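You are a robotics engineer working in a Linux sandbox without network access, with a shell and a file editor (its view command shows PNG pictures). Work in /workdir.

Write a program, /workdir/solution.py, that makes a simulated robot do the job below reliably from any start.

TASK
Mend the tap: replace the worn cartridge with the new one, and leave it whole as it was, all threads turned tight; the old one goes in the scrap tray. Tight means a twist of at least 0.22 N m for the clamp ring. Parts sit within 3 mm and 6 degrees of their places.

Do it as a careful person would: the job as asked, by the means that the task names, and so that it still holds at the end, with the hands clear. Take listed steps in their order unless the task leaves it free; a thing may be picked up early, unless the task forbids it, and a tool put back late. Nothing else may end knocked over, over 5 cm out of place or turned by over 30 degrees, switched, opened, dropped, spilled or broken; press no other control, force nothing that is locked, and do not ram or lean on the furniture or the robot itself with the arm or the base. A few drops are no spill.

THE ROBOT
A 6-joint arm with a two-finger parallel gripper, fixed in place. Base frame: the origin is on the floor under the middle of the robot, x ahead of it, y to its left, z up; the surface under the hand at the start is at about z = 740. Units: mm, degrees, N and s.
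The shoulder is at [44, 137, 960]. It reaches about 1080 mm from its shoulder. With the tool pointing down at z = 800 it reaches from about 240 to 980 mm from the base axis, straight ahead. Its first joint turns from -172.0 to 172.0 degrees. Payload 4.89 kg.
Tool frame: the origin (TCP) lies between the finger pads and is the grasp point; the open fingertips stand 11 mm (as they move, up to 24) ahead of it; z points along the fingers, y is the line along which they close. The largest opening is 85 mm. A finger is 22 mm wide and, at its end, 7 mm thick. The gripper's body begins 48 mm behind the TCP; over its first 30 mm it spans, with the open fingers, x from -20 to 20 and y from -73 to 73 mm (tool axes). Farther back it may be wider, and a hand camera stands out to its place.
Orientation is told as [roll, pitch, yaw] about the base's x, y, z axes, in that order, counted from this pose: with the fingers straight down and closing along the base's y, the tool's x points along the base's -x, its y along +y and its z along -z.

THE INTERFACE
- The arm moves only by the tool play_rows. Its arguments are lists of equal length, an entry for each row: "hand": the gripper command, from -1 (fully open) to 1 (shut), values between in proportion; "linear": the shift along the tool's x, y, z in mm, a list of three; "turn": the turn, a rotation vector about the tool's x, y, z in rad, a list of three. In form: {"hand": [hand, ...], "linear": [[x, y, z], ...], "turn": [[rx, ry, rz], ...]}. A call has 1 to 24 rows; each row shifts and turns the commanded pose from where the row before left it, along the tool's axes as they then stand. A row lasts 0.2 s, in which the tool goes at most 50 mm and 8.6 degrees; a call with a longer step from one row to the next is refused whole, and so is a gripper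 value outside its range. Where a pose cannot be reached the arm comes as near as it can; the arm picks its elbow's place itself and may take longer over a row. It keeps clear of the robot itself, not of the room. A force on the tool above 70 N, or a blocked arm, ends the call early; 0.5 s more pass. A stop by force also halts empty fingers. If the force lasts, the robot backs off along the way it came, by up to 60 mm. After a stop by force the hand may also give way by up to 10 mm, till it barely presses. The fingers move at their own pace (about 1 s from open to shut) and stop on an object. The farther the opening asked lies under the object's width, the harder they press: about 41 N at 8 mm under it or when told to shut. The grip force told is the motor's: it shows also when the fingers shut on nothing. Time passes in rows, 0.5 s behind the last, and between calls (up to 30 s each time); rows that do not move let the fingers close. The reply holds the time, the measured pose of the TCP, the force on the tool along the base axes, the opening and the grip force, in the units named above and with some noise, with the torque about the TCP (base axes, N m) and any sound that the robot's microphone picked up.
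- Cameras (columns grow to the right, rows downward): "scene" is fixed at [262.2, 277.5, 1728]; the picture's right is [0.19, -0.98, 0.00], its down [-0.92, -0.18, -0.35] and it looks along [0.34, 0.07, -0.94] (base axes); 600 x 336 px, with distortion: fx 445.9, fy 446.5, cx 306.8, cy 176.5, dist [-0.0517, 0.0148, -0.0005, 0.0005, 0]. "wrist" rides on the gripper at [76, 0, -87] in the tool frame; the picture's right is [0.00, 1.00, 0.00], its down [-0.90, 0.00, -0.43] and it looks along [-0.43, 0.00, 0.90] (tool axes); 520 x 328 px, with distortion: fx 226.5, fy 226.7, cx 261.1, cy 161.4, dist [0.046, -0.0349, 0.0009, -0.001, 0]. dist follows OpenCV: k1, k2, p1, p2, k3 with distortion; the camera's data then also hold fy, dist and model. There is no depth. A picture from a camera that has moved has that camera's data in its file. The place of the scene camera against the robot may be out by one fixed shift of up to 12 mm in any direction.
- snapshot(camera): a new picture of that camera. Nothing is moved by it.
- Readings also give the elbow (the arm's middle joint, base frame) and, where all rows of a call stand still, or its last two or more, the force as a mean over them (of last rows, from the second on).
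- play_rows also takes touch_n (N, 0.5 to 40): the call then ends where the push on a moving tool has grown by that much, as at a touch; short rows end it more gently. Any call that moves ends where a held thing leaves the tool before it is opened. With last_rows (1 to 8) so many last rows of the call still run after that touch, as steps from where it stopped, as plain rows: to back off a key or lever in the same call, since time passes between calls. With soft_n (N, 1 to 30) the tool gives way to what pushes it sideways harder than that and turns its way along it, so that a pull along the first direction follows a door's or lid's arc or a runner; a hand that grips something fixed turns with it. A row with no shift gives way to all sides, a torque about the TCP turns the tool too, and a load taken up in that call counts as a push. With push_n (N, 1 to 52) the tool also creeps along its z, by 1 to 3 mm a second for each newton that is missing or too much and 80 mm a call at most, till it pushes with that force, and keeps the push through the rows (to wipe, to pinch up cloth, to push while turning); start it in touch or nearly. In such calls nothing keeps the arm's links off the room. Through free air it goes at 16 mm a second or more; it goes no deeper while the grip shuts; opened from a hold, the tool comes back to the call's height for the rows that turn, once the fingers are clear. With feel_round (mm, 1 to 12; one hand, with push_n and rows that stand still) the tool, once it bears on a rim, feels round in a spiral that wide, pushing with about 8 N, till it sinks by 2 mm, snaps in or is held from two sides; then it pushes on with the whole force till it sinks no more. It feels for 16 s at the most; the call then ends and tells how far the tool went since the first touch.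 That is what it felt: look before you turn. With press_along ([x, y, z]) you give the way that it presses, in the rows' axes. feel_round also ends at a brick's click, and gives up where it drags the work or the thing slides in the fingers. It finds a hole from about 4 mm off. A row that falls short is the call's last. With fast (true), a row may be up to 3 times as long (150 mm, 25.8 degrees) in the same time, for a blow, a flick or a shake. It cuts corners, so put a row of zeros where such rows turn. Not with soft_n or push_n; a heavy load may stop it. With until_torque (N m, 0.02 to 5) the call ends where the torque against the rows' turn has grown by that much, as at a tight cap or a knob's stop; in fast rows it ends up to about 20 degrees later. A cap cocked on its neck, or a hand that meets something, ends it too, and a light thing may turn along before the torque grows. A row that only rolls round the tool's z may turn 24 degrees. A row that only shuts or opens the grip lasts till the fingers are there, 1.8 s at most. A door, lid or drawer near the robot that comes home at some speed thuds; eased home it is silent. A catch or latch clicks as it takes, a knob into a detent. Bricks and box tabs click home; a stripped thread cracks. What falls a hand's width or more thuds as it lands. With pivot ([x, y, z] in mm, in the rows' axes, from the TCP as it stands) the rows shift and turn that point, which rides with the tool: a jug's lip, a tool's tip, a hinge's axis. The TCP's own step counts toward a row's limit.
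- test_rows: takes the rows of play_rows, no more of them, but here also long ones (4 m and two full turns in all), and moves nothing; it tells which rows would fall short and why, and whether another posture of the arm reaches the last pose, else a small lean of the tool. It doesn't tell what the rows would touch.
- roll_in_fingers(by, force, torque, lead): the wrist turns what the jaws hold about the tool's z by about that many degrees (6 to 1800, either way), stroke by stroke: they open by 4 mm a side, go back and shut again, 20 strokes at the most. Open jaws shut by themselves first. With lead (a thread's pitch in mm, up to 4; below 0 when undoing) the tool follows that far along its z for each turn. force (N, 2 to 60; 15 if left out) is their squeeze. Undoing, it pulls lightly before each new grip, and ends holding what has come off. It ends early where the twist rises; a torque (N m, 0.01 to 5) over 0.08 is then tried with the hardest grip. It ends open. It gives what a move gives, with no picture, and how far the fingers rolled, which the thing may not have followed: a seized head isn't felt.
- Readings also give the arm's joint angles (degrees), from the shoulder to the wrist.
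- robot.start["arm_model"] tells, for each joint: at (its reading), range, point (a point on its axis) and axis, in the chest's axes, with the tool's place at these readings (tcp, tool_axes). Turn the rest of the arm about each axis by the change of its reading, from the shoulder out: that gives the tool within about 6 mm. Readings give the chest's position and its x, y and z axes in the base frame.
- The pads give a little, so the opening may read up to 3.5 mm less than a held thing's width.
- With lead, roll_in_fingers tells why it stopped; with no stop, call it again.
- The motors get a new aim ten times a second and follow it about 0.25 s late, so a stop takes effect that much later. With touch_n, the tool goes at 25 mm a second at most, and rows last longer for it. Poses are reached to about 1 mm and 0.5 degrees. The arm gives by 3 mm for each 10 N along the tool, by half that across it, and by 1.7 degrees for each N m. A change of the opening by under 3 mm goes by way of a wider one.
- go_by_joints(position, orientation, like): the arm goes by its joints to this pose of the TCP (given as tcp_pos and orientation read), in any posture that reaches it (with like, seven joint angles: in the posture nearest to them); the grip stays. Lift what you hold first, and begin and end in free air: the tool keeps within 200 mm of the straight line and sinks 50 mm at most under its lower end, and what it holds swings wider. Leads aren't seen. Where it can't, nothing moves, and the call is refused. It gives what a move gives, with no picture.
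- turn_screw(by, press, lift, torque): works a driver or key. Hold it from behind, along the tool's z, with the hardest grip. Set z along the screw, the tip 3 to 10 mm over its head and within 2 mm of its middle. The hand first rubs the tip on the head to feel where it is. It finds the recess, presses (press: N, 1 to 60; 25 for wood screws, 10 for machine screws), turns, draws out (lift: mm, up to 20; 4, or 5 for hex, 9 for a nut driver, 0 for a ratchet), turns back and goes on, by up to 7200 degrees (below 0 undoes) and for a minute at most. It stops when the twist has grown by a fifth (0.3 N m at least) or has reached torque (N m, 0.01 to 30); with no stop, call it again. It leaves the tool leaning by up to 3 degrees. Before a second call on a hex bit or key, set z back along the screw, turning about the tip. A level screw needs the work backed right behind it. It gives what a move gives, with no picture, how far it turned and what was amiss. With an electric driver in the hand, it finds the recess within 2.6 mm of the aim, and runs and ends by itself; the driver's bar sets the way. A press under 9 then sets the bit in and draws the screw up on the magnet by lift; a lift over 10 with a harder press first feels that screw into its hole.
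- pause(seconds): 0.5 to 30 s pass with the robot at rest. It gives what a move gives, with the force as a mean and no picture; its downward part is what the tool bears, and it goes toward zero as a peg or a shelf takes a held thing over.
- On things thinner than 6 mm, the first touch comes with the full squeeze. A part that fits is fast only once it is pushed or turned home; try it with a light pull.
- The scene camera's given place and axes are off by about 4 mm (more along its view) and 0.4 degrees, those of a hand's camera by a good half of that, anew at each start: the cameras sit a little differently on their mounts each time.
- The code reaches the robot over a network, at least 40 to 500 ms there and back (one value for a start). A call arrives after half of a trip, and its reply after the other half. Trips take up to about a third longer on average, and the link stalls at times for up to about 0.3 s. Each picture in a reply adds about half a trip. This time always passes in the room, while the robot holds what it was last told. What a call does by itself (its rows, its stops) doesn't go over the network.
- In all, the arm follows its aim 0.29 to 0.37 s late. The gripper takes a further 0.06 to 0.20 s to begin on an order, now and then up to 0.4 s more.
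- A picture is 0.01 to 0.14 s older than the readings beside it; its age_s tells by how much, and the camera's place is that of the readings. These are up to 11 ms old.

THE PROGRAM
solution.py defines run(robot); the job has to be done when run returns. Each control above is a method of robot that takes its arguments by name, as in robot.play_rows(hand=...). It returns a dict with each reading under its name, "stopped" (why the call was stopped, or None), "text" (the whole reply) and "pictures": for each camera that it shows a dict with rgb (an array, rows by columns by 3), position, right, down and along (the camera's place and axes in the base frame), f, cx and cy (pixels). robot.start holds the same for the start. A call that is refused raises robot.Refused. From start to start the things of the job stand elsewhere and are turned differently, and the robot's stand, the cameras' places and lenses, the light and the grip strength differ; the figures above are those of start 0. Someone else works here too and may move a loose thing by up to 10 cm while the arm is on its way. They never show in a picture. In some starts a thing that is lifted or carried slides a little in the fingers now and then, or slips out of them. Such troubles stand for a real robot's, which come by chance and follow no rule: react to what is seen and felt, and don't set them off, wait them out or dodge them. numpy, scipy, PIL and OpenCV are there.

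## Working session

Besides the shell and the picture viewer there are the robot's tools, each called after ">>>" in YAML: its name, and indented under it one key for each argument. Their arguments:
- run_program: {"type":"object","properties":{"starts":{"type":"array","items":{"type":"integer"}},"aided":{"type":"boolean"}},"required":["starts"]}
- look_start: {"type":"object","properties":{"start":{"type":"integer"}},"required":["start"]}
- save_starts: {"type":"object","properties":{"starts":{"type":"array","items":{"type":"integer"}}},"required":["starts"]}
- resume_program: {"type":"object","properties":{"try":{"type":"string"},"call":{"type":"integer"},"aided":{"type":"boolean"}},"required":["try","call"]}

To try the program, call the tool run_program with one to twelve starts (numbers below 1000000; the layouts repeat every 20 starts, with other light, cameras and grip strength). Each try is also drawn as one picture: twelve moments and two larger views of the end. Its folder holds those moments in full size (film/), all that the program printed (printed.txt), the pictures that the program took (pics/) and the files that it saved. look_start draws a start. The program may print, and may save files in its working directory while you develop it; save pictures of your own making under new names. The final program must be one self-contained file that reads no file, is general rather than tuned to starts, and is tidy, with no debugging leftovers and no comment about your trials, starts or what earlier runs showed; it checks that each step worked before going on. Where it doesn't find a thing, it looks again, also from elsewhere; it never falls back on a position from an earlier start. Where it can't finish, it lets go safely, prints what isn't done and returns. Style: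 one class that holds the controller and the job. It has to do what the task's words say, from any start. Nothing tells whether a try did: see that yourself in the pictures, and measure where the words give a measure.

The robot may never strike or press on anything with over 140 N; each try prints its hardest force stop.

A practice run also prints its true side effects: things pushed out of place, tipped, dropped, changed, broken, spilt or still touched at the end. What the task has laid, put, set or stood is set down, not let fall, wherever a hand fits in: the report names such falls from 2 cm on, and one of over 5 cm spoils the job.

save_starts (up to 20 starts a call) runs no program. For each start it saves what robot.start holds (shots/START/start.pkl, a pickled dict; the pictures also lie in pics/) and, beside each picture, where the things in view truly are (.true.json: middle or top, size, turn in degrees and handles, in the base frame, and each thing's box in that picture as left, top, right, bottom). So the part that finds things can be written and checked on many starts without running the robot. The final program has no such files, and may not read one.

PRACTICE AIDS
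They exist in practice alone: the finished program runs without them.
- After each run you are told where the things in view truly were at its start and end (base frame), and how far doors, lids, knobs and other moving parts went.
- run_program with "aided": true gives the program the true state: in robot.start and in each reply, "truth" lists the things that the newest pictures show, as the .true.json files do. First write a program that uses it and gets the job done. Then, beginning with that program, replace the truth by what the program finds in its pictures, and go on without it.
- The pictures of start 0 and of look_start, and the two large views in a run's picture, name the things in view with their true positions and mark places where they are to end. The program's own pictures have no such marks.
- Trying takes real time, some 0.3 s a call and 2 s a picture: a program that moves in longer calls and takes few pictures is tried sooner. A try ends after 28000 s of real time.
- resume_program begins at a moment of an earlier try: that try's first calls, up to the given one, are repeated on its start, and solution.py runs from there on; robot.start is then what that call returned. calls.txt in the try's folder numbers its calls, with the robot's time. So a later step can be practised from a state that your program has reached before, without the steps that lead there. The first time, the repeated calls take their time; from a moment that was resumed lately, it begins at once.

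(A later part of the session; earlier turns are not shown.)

>>> run_program:
  starts: [100,102,104,105,108,109,110,111,112,113,114,115]

```text
start 100: the program ran to its end; ended at 541 s after 310 calls; force stops 0; side effects: none; picture: runs/026_start100/film.png
truly, at the start (base frame, mm): new cartridge middle [598.0, 253.0, 773.0], turned -26.0 degrees; dome cover middle [580.0, 450.0, 837.0], turned -90.0 degrees; tap lever middle [546.0, 450.0, 874.0], turned -90.0 degrees; mixer scrap top [595.0, 140.0, 744.0], turned -90.0 degrees
truly, at the end (base frame, mm): dome cover middle [580.0, 450.0, 837.0], turned -90.0 degrees; tap lever middle [547.0, 449.0, 874.0], turned -89.0 degrees; worn cartridge middle [595.0, 141.0, 777.0], turned -90.0 degrees; mixer scrap top [595.0, 140.0, 744.0], turned -90.0 degrees; tap leaflet middle [890.0, 431.0, 873.0], turned -85.0 degrees
Done: find and measure the tap.
Done: look over the table.
Done: take off the lever.
Done: take off the dome cover.
Done: take off the clamp ring.
Done: put the worn cartridge in the scrap tray.
Done: fit the new cartridge.
Done: fit the clamp ring.
Done: fit the dome cover.
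Done: fit the lever.
Done: leave the scrap tray where it stood.
The tap is mended.

start 102: the program ran to its end; ended at 674 s after 366 calls; force stops 0; side effects: none; picture: runs/026_start102/film.png
truly, at the start (base frame, mm): new cartridge middle [562.0, 253.0, 773.0], turned 141.0 degrees; dome cover middle [580.0, 400.0, 837.0], turned -90.0 degrees; tap lever middle [546.0, 400.0, 874.0], turned -90.0 degrees; mixer scrap top [595.0, 90.0, 744.0], turned -90.0 degrees; scrap tray middle [595.0, 90.0, 755.0], turned -90.0 degrees
truly, at the end (base frame, mm): dome cover middle [580.0, 400.0, 837.0], turned -90.0 degrees; tap lever middle [546.0, 400.0, 874.0], turned -89.0 degrees; worn cartridge middle [597.0, 91.0, 777.0], turned -90.0 degrees; mixer scrap top [595.0, 90.0, 744.0], turned -90.0 degrees; scrap tray middle [595.0, 90.0, 755.0], turned -90.0 degrees
Done: find and measure the tap.
Done: look over the table.
Done: take off the lever.
Done: take off the dome cover.
Done: take off the clamp ring.
Done: put the worn cartridge in the scrap tray.
Trying to fit the new cartridge: the new cartridge slipped out of the fingers.
Done: fit the new cartridge.
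Done: fit the clamp ring.
Done: fit the dome cover.
Done: fit the lever.
Done: leave the scrap tray where it stood.
The tap is mended.

start 104: the program ran to its end; ended at 477 s after 313 calls; force stops 0; side effects: none; picture: runs/026_start104/film.png
truly, at the start (base frame, mm): new cartridge middle [587.0, 329.0, 773.0], turned -85.0 degrees; dome cover middle [580.0, 500.0, 837.0], turned -90.0 degrees; tap lever middle [546.0, 500.0, 874.0], turned -90.0 degrees; mixer scrap top [595.0, 190.0, 744.0], turned -90.0 degrees
truly, at the end (base frame, mm): dome cover middle [580.0, 500.0, 837.0], turned -90.0 degrees; tap lever middle [547.0, 501.0, 874.0], turned -92.0 degrees; worn cartridge middle [598.0, 189.0, 777.0], turned -90.0 degrees; mixer scrap top [595.0, 190.0, 744.0], turned -90.0 degrees; tap leaflet middle [803.0, 535.0, 873.0], turned -70.0 degrees
Done: find and measure the tap.
Done: look over the table.
Done: take off the lever.
Done: take off the dome cover.
Done: take off the clamp ring.
Done: put the worn cartridge in the scrap tray.
Done: fit the new cartridge.
Done: fit the clamp ring.
Done: fit the dome cover.
Done: fit the lever.
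Done: leave the scrap tray where it stood.
The tap is mended.

start 105: the program ran to its end; ended at 588 s after 362 calls; force stops 0; side effects: none; picture: runs/026_start105/film.png
truly, at the start (base frame, mm): new cartridge middle [115.0, 575.0, 773.0], turned 94.0 degrees; dome cover middle [198.0, 693.0, 837.0], turned -45.0 degrees; tap lever middle [174.0, 669.0, 874.0], turned -45.0 degrees; mixer scrap top [371.0, 716.0, 744.0], turned 150.0 degrees
truly, at the end (base frame, mm): dome cover middle [198.0, 693.0, 837.0], turned -45.0 degrees; tap lever middle [175.0, 669.0, 874.0], turned -44.0 degrees; worn cartridge middle [373.0, 719.0, 777.0], turned -45.0 degrees; mixer scrap top [371.0, 716.0, 744.0], turned 150.0 degrees; scrap tray middle [371.0, 716.0, 755.0], turned 150.0 degrees; tap leaflet middle [483.0, 860.0, 873.0], turned -45.0 degrees
Done: find and measure the tap.
Done: look over the table.
Done: take off the lever.
Done: take off the dome cover.
Done: take off the clamp ring.
Done: put the worn cartridge in the scrap tray.
Done: fit the new cartridge.
Trying to fit the clamp ring: the clamp ring is not where it was seen.
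Done: fit the clamp ring.
Done: fit the dome cover.
Done: fit the lever.
Done: leave the scrap tray where it stood.
The tap is mended.

start 108: the program ran to its end; ended at 521 s after 313 calls; force stops 0; side effects: none; picture: runs/026_start108/film.png
truly, at the start (base frame, mm): new cartridge middle [556.0, 271.0, 773.0], turned -38.0 degrees; dome cover middle [580.0, 450.0, 837.0], turned -90.0 degrees; tap lever middle [546.0, 450.0, 874.0], turned -90.0 degrees; mixer scrap top [706.0, 312.0, 744.0], turned 177.0 degrees
truly, at the end (base frame, mm): dome cover middle [580.0, 450.0, 837.0], turned -90.0 degrees; tap lever middle [546.0, 450.0, 874.0], turned -89.0 degrees; worn cartridge middle [709.0, 313.0, 777.0], turned -90.0 degrees; mixer scrap top [706.0, 312.0, 744.0], turned 177.0 degrees; scrap tray middle [706.0, 312.0, 755.0], turned 177.0 degrees; tap leaflet middle [914.0, 440.0, 873.0], turned -86.0 degrees
Done: find and measure the tap.
Done: look over the table.
Done: take off the lever.
Done: take off the dome cover.
Done: take off the clamp ring.
Done: put the worn cartridge in the scrap tray.
Done: fit the new cartridge.
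Done: fit the clamp ring.
Done: fit the dome cover.
Done: fit the lever.
Done: leave the scrap tray where it stood.
The tap is mended.

start 109: the program ran to its end; ended at 580 s after 357 calls; force stops 0; side effects: none; picture: runs/026_start109/film.png
truly, at the start (base frame, mm): new cartridge middle [541.0, 387.0, 773.0], turned 81.0 degrees; dome cover middle [630.0, 450.0, 837.0], turned -90.0 degrees; tap lever middle [596.0, 450.0, 874.0], turned -90.0 degrees; mixer scrap top [645.0, 140.0, 744.0], turned -90.0 degrees
truly, at the end (base frame, mm): dome cover middle [630.0, 450.0, 837.0], turned -90.0 degrees; tap lever middle [597.0, 449.0, 874.0], turned -89.0 degrees; worn cartridge middle [648.0, 140.0, 777.0], turned -90.0 degrees; mixer scrap top [645.0, 140.0, 744.0], turned -90.0 degrees; tap leaflet middle [873.0, 525.0, 873.0], turned -78.0 degrees
Done: find and measure the tap.
Done: look over the table.
Done: take off the lever.
Done: take off the dome cover.
Done: take off the clamp ring.
Done: put the worn cartridge in the scrap tray.
Done: fit the new cartridge.
Trying to fit the clamp ring: the clamp ring is not where it was seen.
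Done: fit the clamp ring.
Done: fit the dome cover.
Done: fit the lever.
Done: leave the scrap tray where it stood.
The tap is mended.

start 110: the program ran to its end; ended at 475 s after 314 calls; force stops 0; side effects: none; picture: runs/026_start110/film.png
truly, at the start (base frame, mm): new cartridge middle [474.0, 513.0, 773.0], turned 63.0 degrees; dome cover middle [680.0, 550.0, 837.0], turned -90.0 degrees; tap lever middle [646.0, 550.0, 874.0], turned -90.0 degrees; mixer scrap top [748.0, 387.0, 744.0], turned 7.0 degrees; scrap tray middle [748.0, 387.0, 755.0], turned 7.0 degrees
truly, at the end (base frame, mm): dome cover middle [680.0, 550.0, 837.0], turned -90.0 degrees; tap lever middle [647.0, 550.0, 874.0], turned -89.0 degrees; worn cartridge middle [750.0, 388.0, 777.0], turned -90.0 degrees; mixer scrap top [748.0, 387.0, 744.0], turned 7.0 degrees; scrap tray middle [748.0, 387.0, 755.0], turned 7.0 degrees; tap leaflet middle [1003.0, 492.0, 873.0], turned -95.0 degrees
Done: find and measure the tap.
Done: look over the table.
Done: take off the lever.
Done: take off the dome cover.
Done: take off the clamp ring.
Done: put the worn cartridge in the scrap tray.
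Done: fit the new cartridge.
Done: fit the clamp ring.
Done: fit the dome cover.
Done: fit the lever.
Done: leave the scrap tray where it stood.
The tap is mended.

start 111: the program ran to its end; ended at 467 s after 311 calls; force stops 0; side effects: none; picture: runs/026_start111/film.png
truly, at the start (base frame, mm): new cartridge middle [653.0, 264.0, 773.0], turned 110.0 degrees; dome cover middle [580.0, 350.0, 837.0], turned -90.0 degrees; tap lever middle [546.0, 350.0, 874.0], turned -90.0 degrees; mixer scrap top [595.0, 40.0, 744.0], turned -90.0 degrees
truly, at the end (base frame, mm): dome cover middle [580.0, 350.0, 837.0], turned -90.0 degrees; tap lever middle [547.0, 350.0, 874.0], turned -90.0 degrees; worn cartridge middle [597.0, 40.0, 777.0], turned -90.0 degrees; mixer scrap top [595.0, 40.0, 744.0], turned -90.0 degrees; tap leaflet middle [855.0, 291.0, 873.0], turned -101.0 degrees
Done: find and measure the tap.
Done: look over the table.
Done: take off the lever.
Done: take off the dome cover.
Done: take off the clamp ring.
Done: put the worn cartridge in the scrap tray.
Done: fit the new cartridge.
Done: fit the clamp ring.
Done: fit the dome cover.
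Done: fit the lever.
Done: leave the scrap tray where it stood.
The tap is mended.

start 112: the program ran to its end; ended at 546 s after 314 calls; force stops 0; side effects: none; picture: runs/026_start112/film.png
truly, at the start (base frame, mm): new cartridge middle [525.0, -362.0, 773.0], turned 27.0 degrees; dome cover middle [580.0, -150.0, 837.0], turned -90.0 degrees; tap lever middle [547.0, -150.0, 874.0], turned -90.0 degrees; mixer scrap top [677.0, -405.0, 744.0], turned -179.0 degrees; tap leaflet middle [823.0, -92.0, 873.0], turned -86.0 degrees
truly, at the end (base frame, mm): dome cover middle [580.0, -150.0, 837.0], turned -90.0 degrees; tap lever middle [547.0, -149.0, 874.0], turned -91.0 degrees; worn cartridge middle [678.0, -404.0, 777.0], turned -90.0 degrees; mixer scrap top [677.0, -405.0, 744.0], turned -179.0 degrees; tap leaflet middle [823.0, -92.0, 873.0], turned -86.0 degrees; scrap tray middle [677.0, -405.0, 755.0], turned -179.0 degrees
Done: find and measure the tap.
Done: look over the table.
Done: take off the lever.
Done: take off the dome cover.
Done: take off the clamp ring.
Done: put the worn cartridge in the scrap tray.
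Done: fit the new cartridge.
Done: fit the clamp ring.
Done: fit the dome cover.
Done: fit the lever.
Done: leave the scrap tray where it stood.
The tap is mended.

start 113: the program ran to its end; ended at 709 s after 384 calls; force stops 0; side effects: none; picture: runs/026_start113/film.png
truly, at the start (base frame, mm): new cartridge middle [514.0, 220.0, 773.0], turned -79.0 degrees; dome cover middle [580.0, 400.0, 837.0], turned -90.0 degrees; tap lever middle [546.0, 400.0, 874.0], turned -90.0 degrees; mixer scrap top [595.0, 90.0, 744.0], turned -90.0 degrees; scrap tray middle [595.0, 90.0, 755.0], turned -90.0 degrees
truly, at the end (base frame, mm): dome cover middle [580.0, 400.0, 837.0], turned -90.0 degrees; tap lever middle [546.0, 400.0, 874.0], turned -89.0 degrees; worn cartridge middle [598.0, 90.0, 777.0], turned -90.0 degrees; mixer scrap top [595.0, 90.0, 744.0], turned -90.0 degrees; tap leaflet middle [798.0, 425.0, 873.0], turned -99.0 degrees
Done: find and measure the tap.
Done: look over the table.
Done: take off the lever.
Done: take off the dome cover.
Done: take off the clamp ring.
Done: put the worn cartridge in the scrap tray.
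Done: fit the new cartridge.
Done: fit the clamp ring.
Done: fit the dome cover.
Trying to fit the lever: the lever has slid in the fingers.
Trying to fit the lever: the lever is not where it was seen.
Done: fit the lever.
Done: leave the scrap tray where it stood.
The tap is mended.

start 114: the program ran to its end; ended at 512 s after 317 calls; force stops 0; side effects: none; picture: runs/026_start114/film.png
truly, at the start (base frame, mm): new cartridge middle [790.0, 219.0, 773.0], turned 0.0 degrees; dome cover middle [630.0, 450.0, 837.0], turned -90.0 degrees; tap lever middle [596.0, 450.0, 874.0], turned -90.0 degrees; mixer scrap top [646.0, 207.0, 744.0], turned -45.0 degrees
truly, at the end (base frame, mm): dome cover middle [630.0, 450.0, 837.0], turned -90.0 degrees; tap lever middle [597.0, 449.0, 874.0], turned -89.0 degrees; worn cartridge middle [647.0, 207.0, 777.0], turned -90.0 degrees; mixer scrap top [646.0, 207.0, 744.0], turned -45.0 degrees; tap leaflet middle [949.0, 498.0, 873.0], turned -82.0 degrees; scrap tray middle [646.0, 207.0, 755.0], turned -45.0 degrees
Done: find and measure the tap.
Done: look over the table.
Done: take off the lever.
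Done: take off the dome cover.
Done: take off the clamp ring.
Done: put the worn cartridge in the scrap tray.
Done: fit the new cartridge.
Done: fit the clamp ring.
Done: fit the dome cover.
Done: fit the lever.
Done: leave the scrap tray where it stood.
The tap is mended.

start 115: the program ran to its end; ended at 533 s after 351 calls; force stops 0; side effects: none; picture: runs/026_start115/film.png
truly, at the start (base frame, mm): new cartridge middle [606.0, 277.0, 773.0], turned -151.0 degrees; dome cover middle [580.0, 450.0, 837.0], turned -90.0 degrees; tap lever middle [546.0, 450.0, 874.0], turned -90.0 degrees; mixer scrap top [721.0, 270.0, 744.0], turned -10.0 degrees
truly, at the end (base frame, mm): dome cover middle [580.0, 450.0, 837.0], turned -90.0 degrees; tap lever middle [546.0, 450.0, 874.0], turned -89.0 degrees; worn cartridge middle [723.0, 270.0, 777.0], turned -90.0 degrees; mixer scrap top [721.0, 270.0, 744.0], turned -10.0 degrees; scrap tray middle [721.0, 270.0, 755.0], turned -10.0 degrees; tap leaflet middle [919.0, 447.0, 873.0], turned -91.0 degrees
Done: find and measure the tap.
Done: look over the table.
Done: take off the lever.
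Done: take off the dome cover.
Done: take off the clamp ring.
Done: put the worn cartridge in the scrap tray.
Trying to fit the new cartridge: the new cartridge is not where it was seen.
Done: fit the new cartridge.
Done: fit the clamp ring.
Done: fit the dome cover.
Done: fit the lever.
Done: leave the scrap tray where it stood.
The tap is mended.
```

View /workdir/runs/026_start113/film.png

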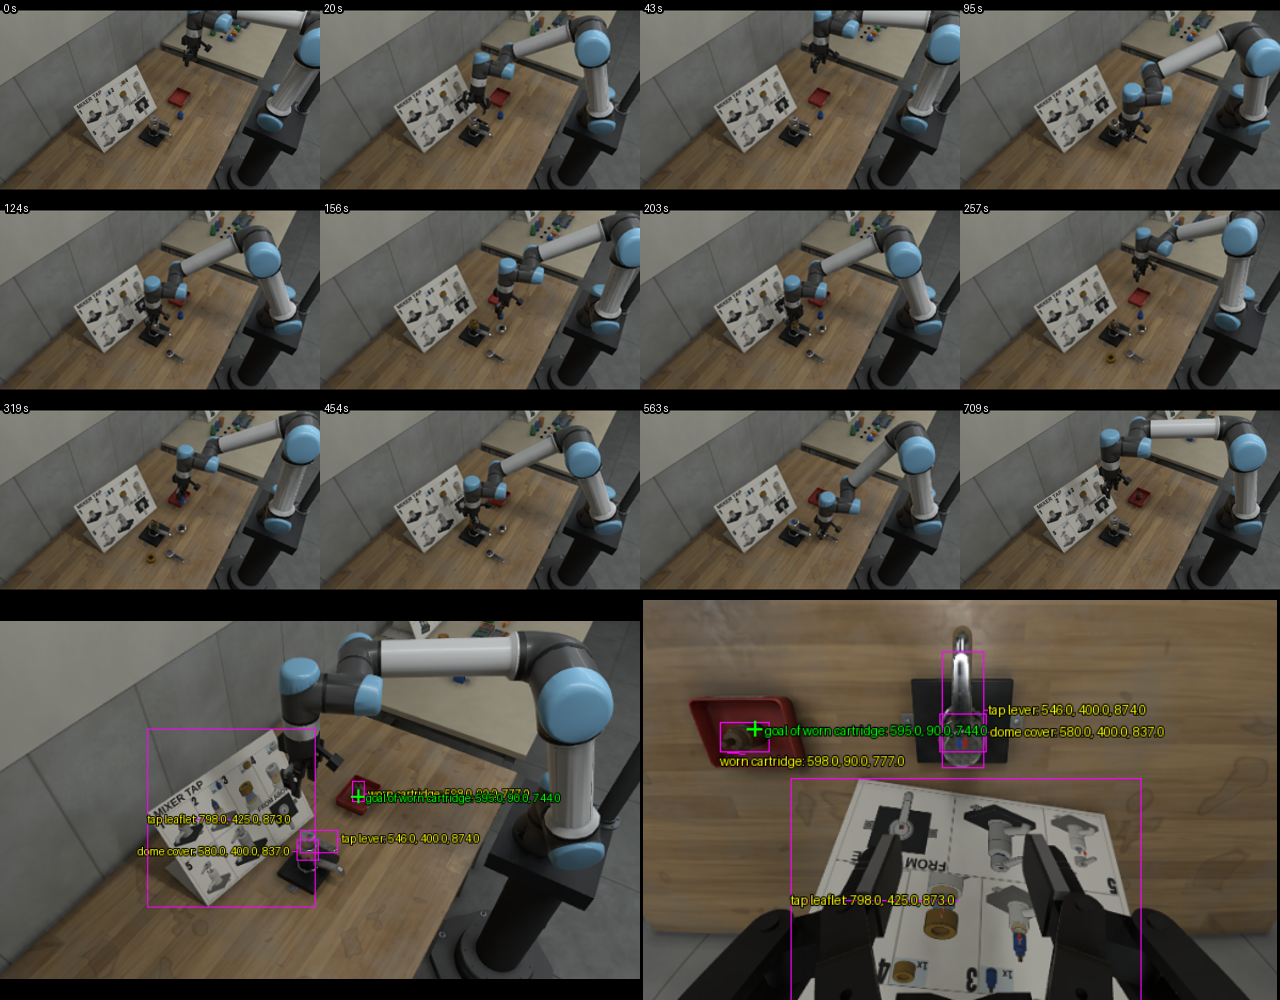

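```bash
cd /workdir && cp solution.py solution_026.py.bak; cat p1.py; grep -n -iE "until_torque" runs/026_start113/calls.txt | tail -5 | cut -c1-250
```

```text
def plan(p, m):
    """Drop parts on purpose, to try the recovery."""
    rng = np.random.default_rng(int(p.start['pictures']['scene']['f'] * 1000) + SEED)
    def off(m): return m.aim[2] > m.table + 170
    def chain(names):
        if names: return (names[0], off, chain(names[1:]))
    names = [n for n in ('lever', 'dome', 'ring', 'worn', 'new') if rng.random() < .5] or ['lever']
    log('PLAN', names); p.drop = chain(names)
SEED = 0
```

```bash
cd /workdir && cmp solution.py solution_026.py.bak && echo same && wc -l solution.py && python3 -m py_compile solution.py && grep -n -i -E "open\(|truth|pickle|imwrite|np\.save|\.load\(|start [0-9]|trial|debug" solution.py; grep -n -E "^class |^def |^import |^from " solution.py; ls -d */ | head -50
```

```text
same
1324 solution.py
6:from contextlib import suppress
7:from functools import partial
8:from types import SimpleNamespace as Record
10:import cv2
11:import numpy as np
12:from scipy import ndimage, optimize, spatial
13:from scipy.spatial.transform import Rotation
55:def pose(place=(0, 0, 0), yaw=0., pitch=0., roll=0.):
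62:def apply(matrix, points):
67:def raised(matrix, height):
71:def drawn_back(tool, distance):
75:def middle_of(name, placed):
80:def easy_yaw(place):
85:def heading(matrix):
89:def bearing(vector):
93:def wrap(angle):
97:def ramp(value, low, high):
101:def lattice(*axes):
105:def nudges(steps):
113:class TapMender:
1323:def run(robot):
__pycache__/
pics/
runs/
shots/
src/
src_v1/
src_v2/
start0/
v/
```

```bash
cd /workdir && for d in $(find . -maxdepth 2 -type d -name '026_*' | sort); do echo "== $d"; cat $d/printed.txt | head -20; done
```

```text
== ./runs/026_start100
Done: find and measure the tap.
Done: look over the table.
Done: take off the lever.
Done: take off the dome cover.
Done: take off the clamp ring.
Done: put the worn cartridge in the scrap tray.
Done: fit the new cartridge.
Done: fit the clamp ring.
Done: fit the dome cover.
Done: fit the lever.
Done: leave the scrap tray where it stood.
The tap is mended.
== ./runs/026_start102
Done: find and measure the tap.
Done: look over the table.
Done: take off the lever.
Done: take off the dome cover.
Done: take off the clamp ring.
Done: put the worn cartridge in the scrap tray.
Trying to fit the new cartridge: the new cartridge slipped out of the fingers.
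Done: fit the new cartridge.
Done: fit the clamp ring.
Done: fit the dome cover.
Done: fit the lever.
Done: leave the scrap tray where it stood.
The tap is mended.
== ./runs/026_start104
Done: find and measure the tap.
Done: look over the table.
Done: take off the lever.
Done: take off the dome cover.
Done: take off the clamp ring.
Done: put the worn cartridge in the scrap tray.
Done: fit the new cartridge.
Done: fit the clamp ring.
Done: fit the dome cover.
Done: fit the lever.
Done: leave the scrap tray where it stood.
The tap is mended.
== ./runs/026_start105
Done: find and measure the tap.
Done: look over the table.
Done: take off the lever.
Done: take off the dome cover.
Done: take off the clamp ring.
Done: put the worn cartridge in the scrap tray.
Done: fit the new cartridge.
Trying to fit the clamp ring: the clamp ring is not where it was seen.
Done: fit the clamp ring.
Done: fit the dome cover.
Done: fit the lever.
Done: leave the scrap tray where it stood.
The tap is mended.
== ./runs/026_start108
Done: find and measure the tap.
Done: look over the table.
Done: take off the lever.
Done: take off the dome cover.
Done: take off the clamp ring.
Done: put the worn cartridge in the scrap tray.
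Done: fit the new cartridge.
Done: fit the clamp ring.
Done: fit the dome cover.
Done: fit the lever.
Done: leave the scrap tray where it stood.
The tap is mended.
== ./runs/026_start109
Done: find and measure the tap.
Done: look over the table.
Done: take off the lever.
Done: take off the dome cover.
Done: take off the clamp ring.
Done: put the worn cartridge in the scrap tray.
Done: fit the new cartridge.
Trying to fit the clamp ring: the clamp ring is not where it was seen.
Done: fit the clamp ring.
Done: fit the dome cover.
Done: fit the lever.
Done: leave the scrap tray where it stood.
The tap is mended.
== ./runs/026_start110
Done: find and measure the tap.
Done: look over the table.
Done: take off the lever.
Done: take off the dome cover.
Done: take off the clamp ring.
Done: put the worn cartridge in the scrap tray.
Done: fit the new cartridge.
Done: fit the clamp ring.
Done: fit the dome cover.
Done: fit the lever.
Done: leave the scrap tray where it stood.
The tap is mended.
== ./runs/026_start111
Done: find and measure the tap.
Done: look over the table.
Done: take off the lever.
Done: take off the dome cover.
Done: take off the clamp ring.
Done: put the worn cartridge in the scrap tray.
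Done: fit the new cartridge.
Done: fit the clamp ring.
Done: fit the dome cover.
Done: fit the lever.
Done: leave the scrap tray where it stood.
The tap is mended.
== ./runs/026_start112
Done: find and measure the tap.
Done: look over the table.
Done: take off the lever.
Done: take off the dome cover.
Done: take off the clamp ring.
Done: put the worn cartridge in the scrap tray.
Done: fit the new cartridge.
Done: fit the clamp ring.
Done: fit the dome cover.
Done: fit the lever.
Done: leave the scrap tray where it stood.
The tap is mended.
== ./runs/026_start113
Done: find and measure the tap.
Done: look over the table.
Done: take off the lever.
Done: take off the dome cover.
Done: take off the clamp ring.
Done: put the worn cartridge in the scrap tray.
Done: fit the new cartridge.
Done: fit the clamp ring.
Done: fit the dome cover.
Trying to fit the lever: the lever has slid in the fingers.
Trying to fit the lever: the lever is not where it was seen.
Done: fit the lever.
Done: leave the scrap tray where it stood.
The tap is mended.
== ./runs/026_start114
Done: find and measure the tap.
Done: look over the table.
Done: take off the lever.
Done: take off the dome cover.
Done: take off the clamp ring.
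Done: put the worn cartridge in the scrap tray.
Done: fit the new cartridge.
Done: fit the clamp ring.
Done: fit the dome cover.
Done: fit the lever.
Done: leave the scrap tray where it stood.
The tap is mended.
== ./runs/026_start115
Done: find and measure the tap.
Done: look over the table.
Done: take off the lever.
Done: take off the dome cover.
Done: take off the clamp ring.
Done: put the worn cartridge in the scrap tray.
Trying to fit the new cartridge: the new cartridge is not where it was seen.
Done: fit the new cartridge.
Done: fit the clamp ring.
Done: fit the dome cover.
Done: fit the lever.
Done: leave the scrap tray where it stood.
The tap is mended.
```

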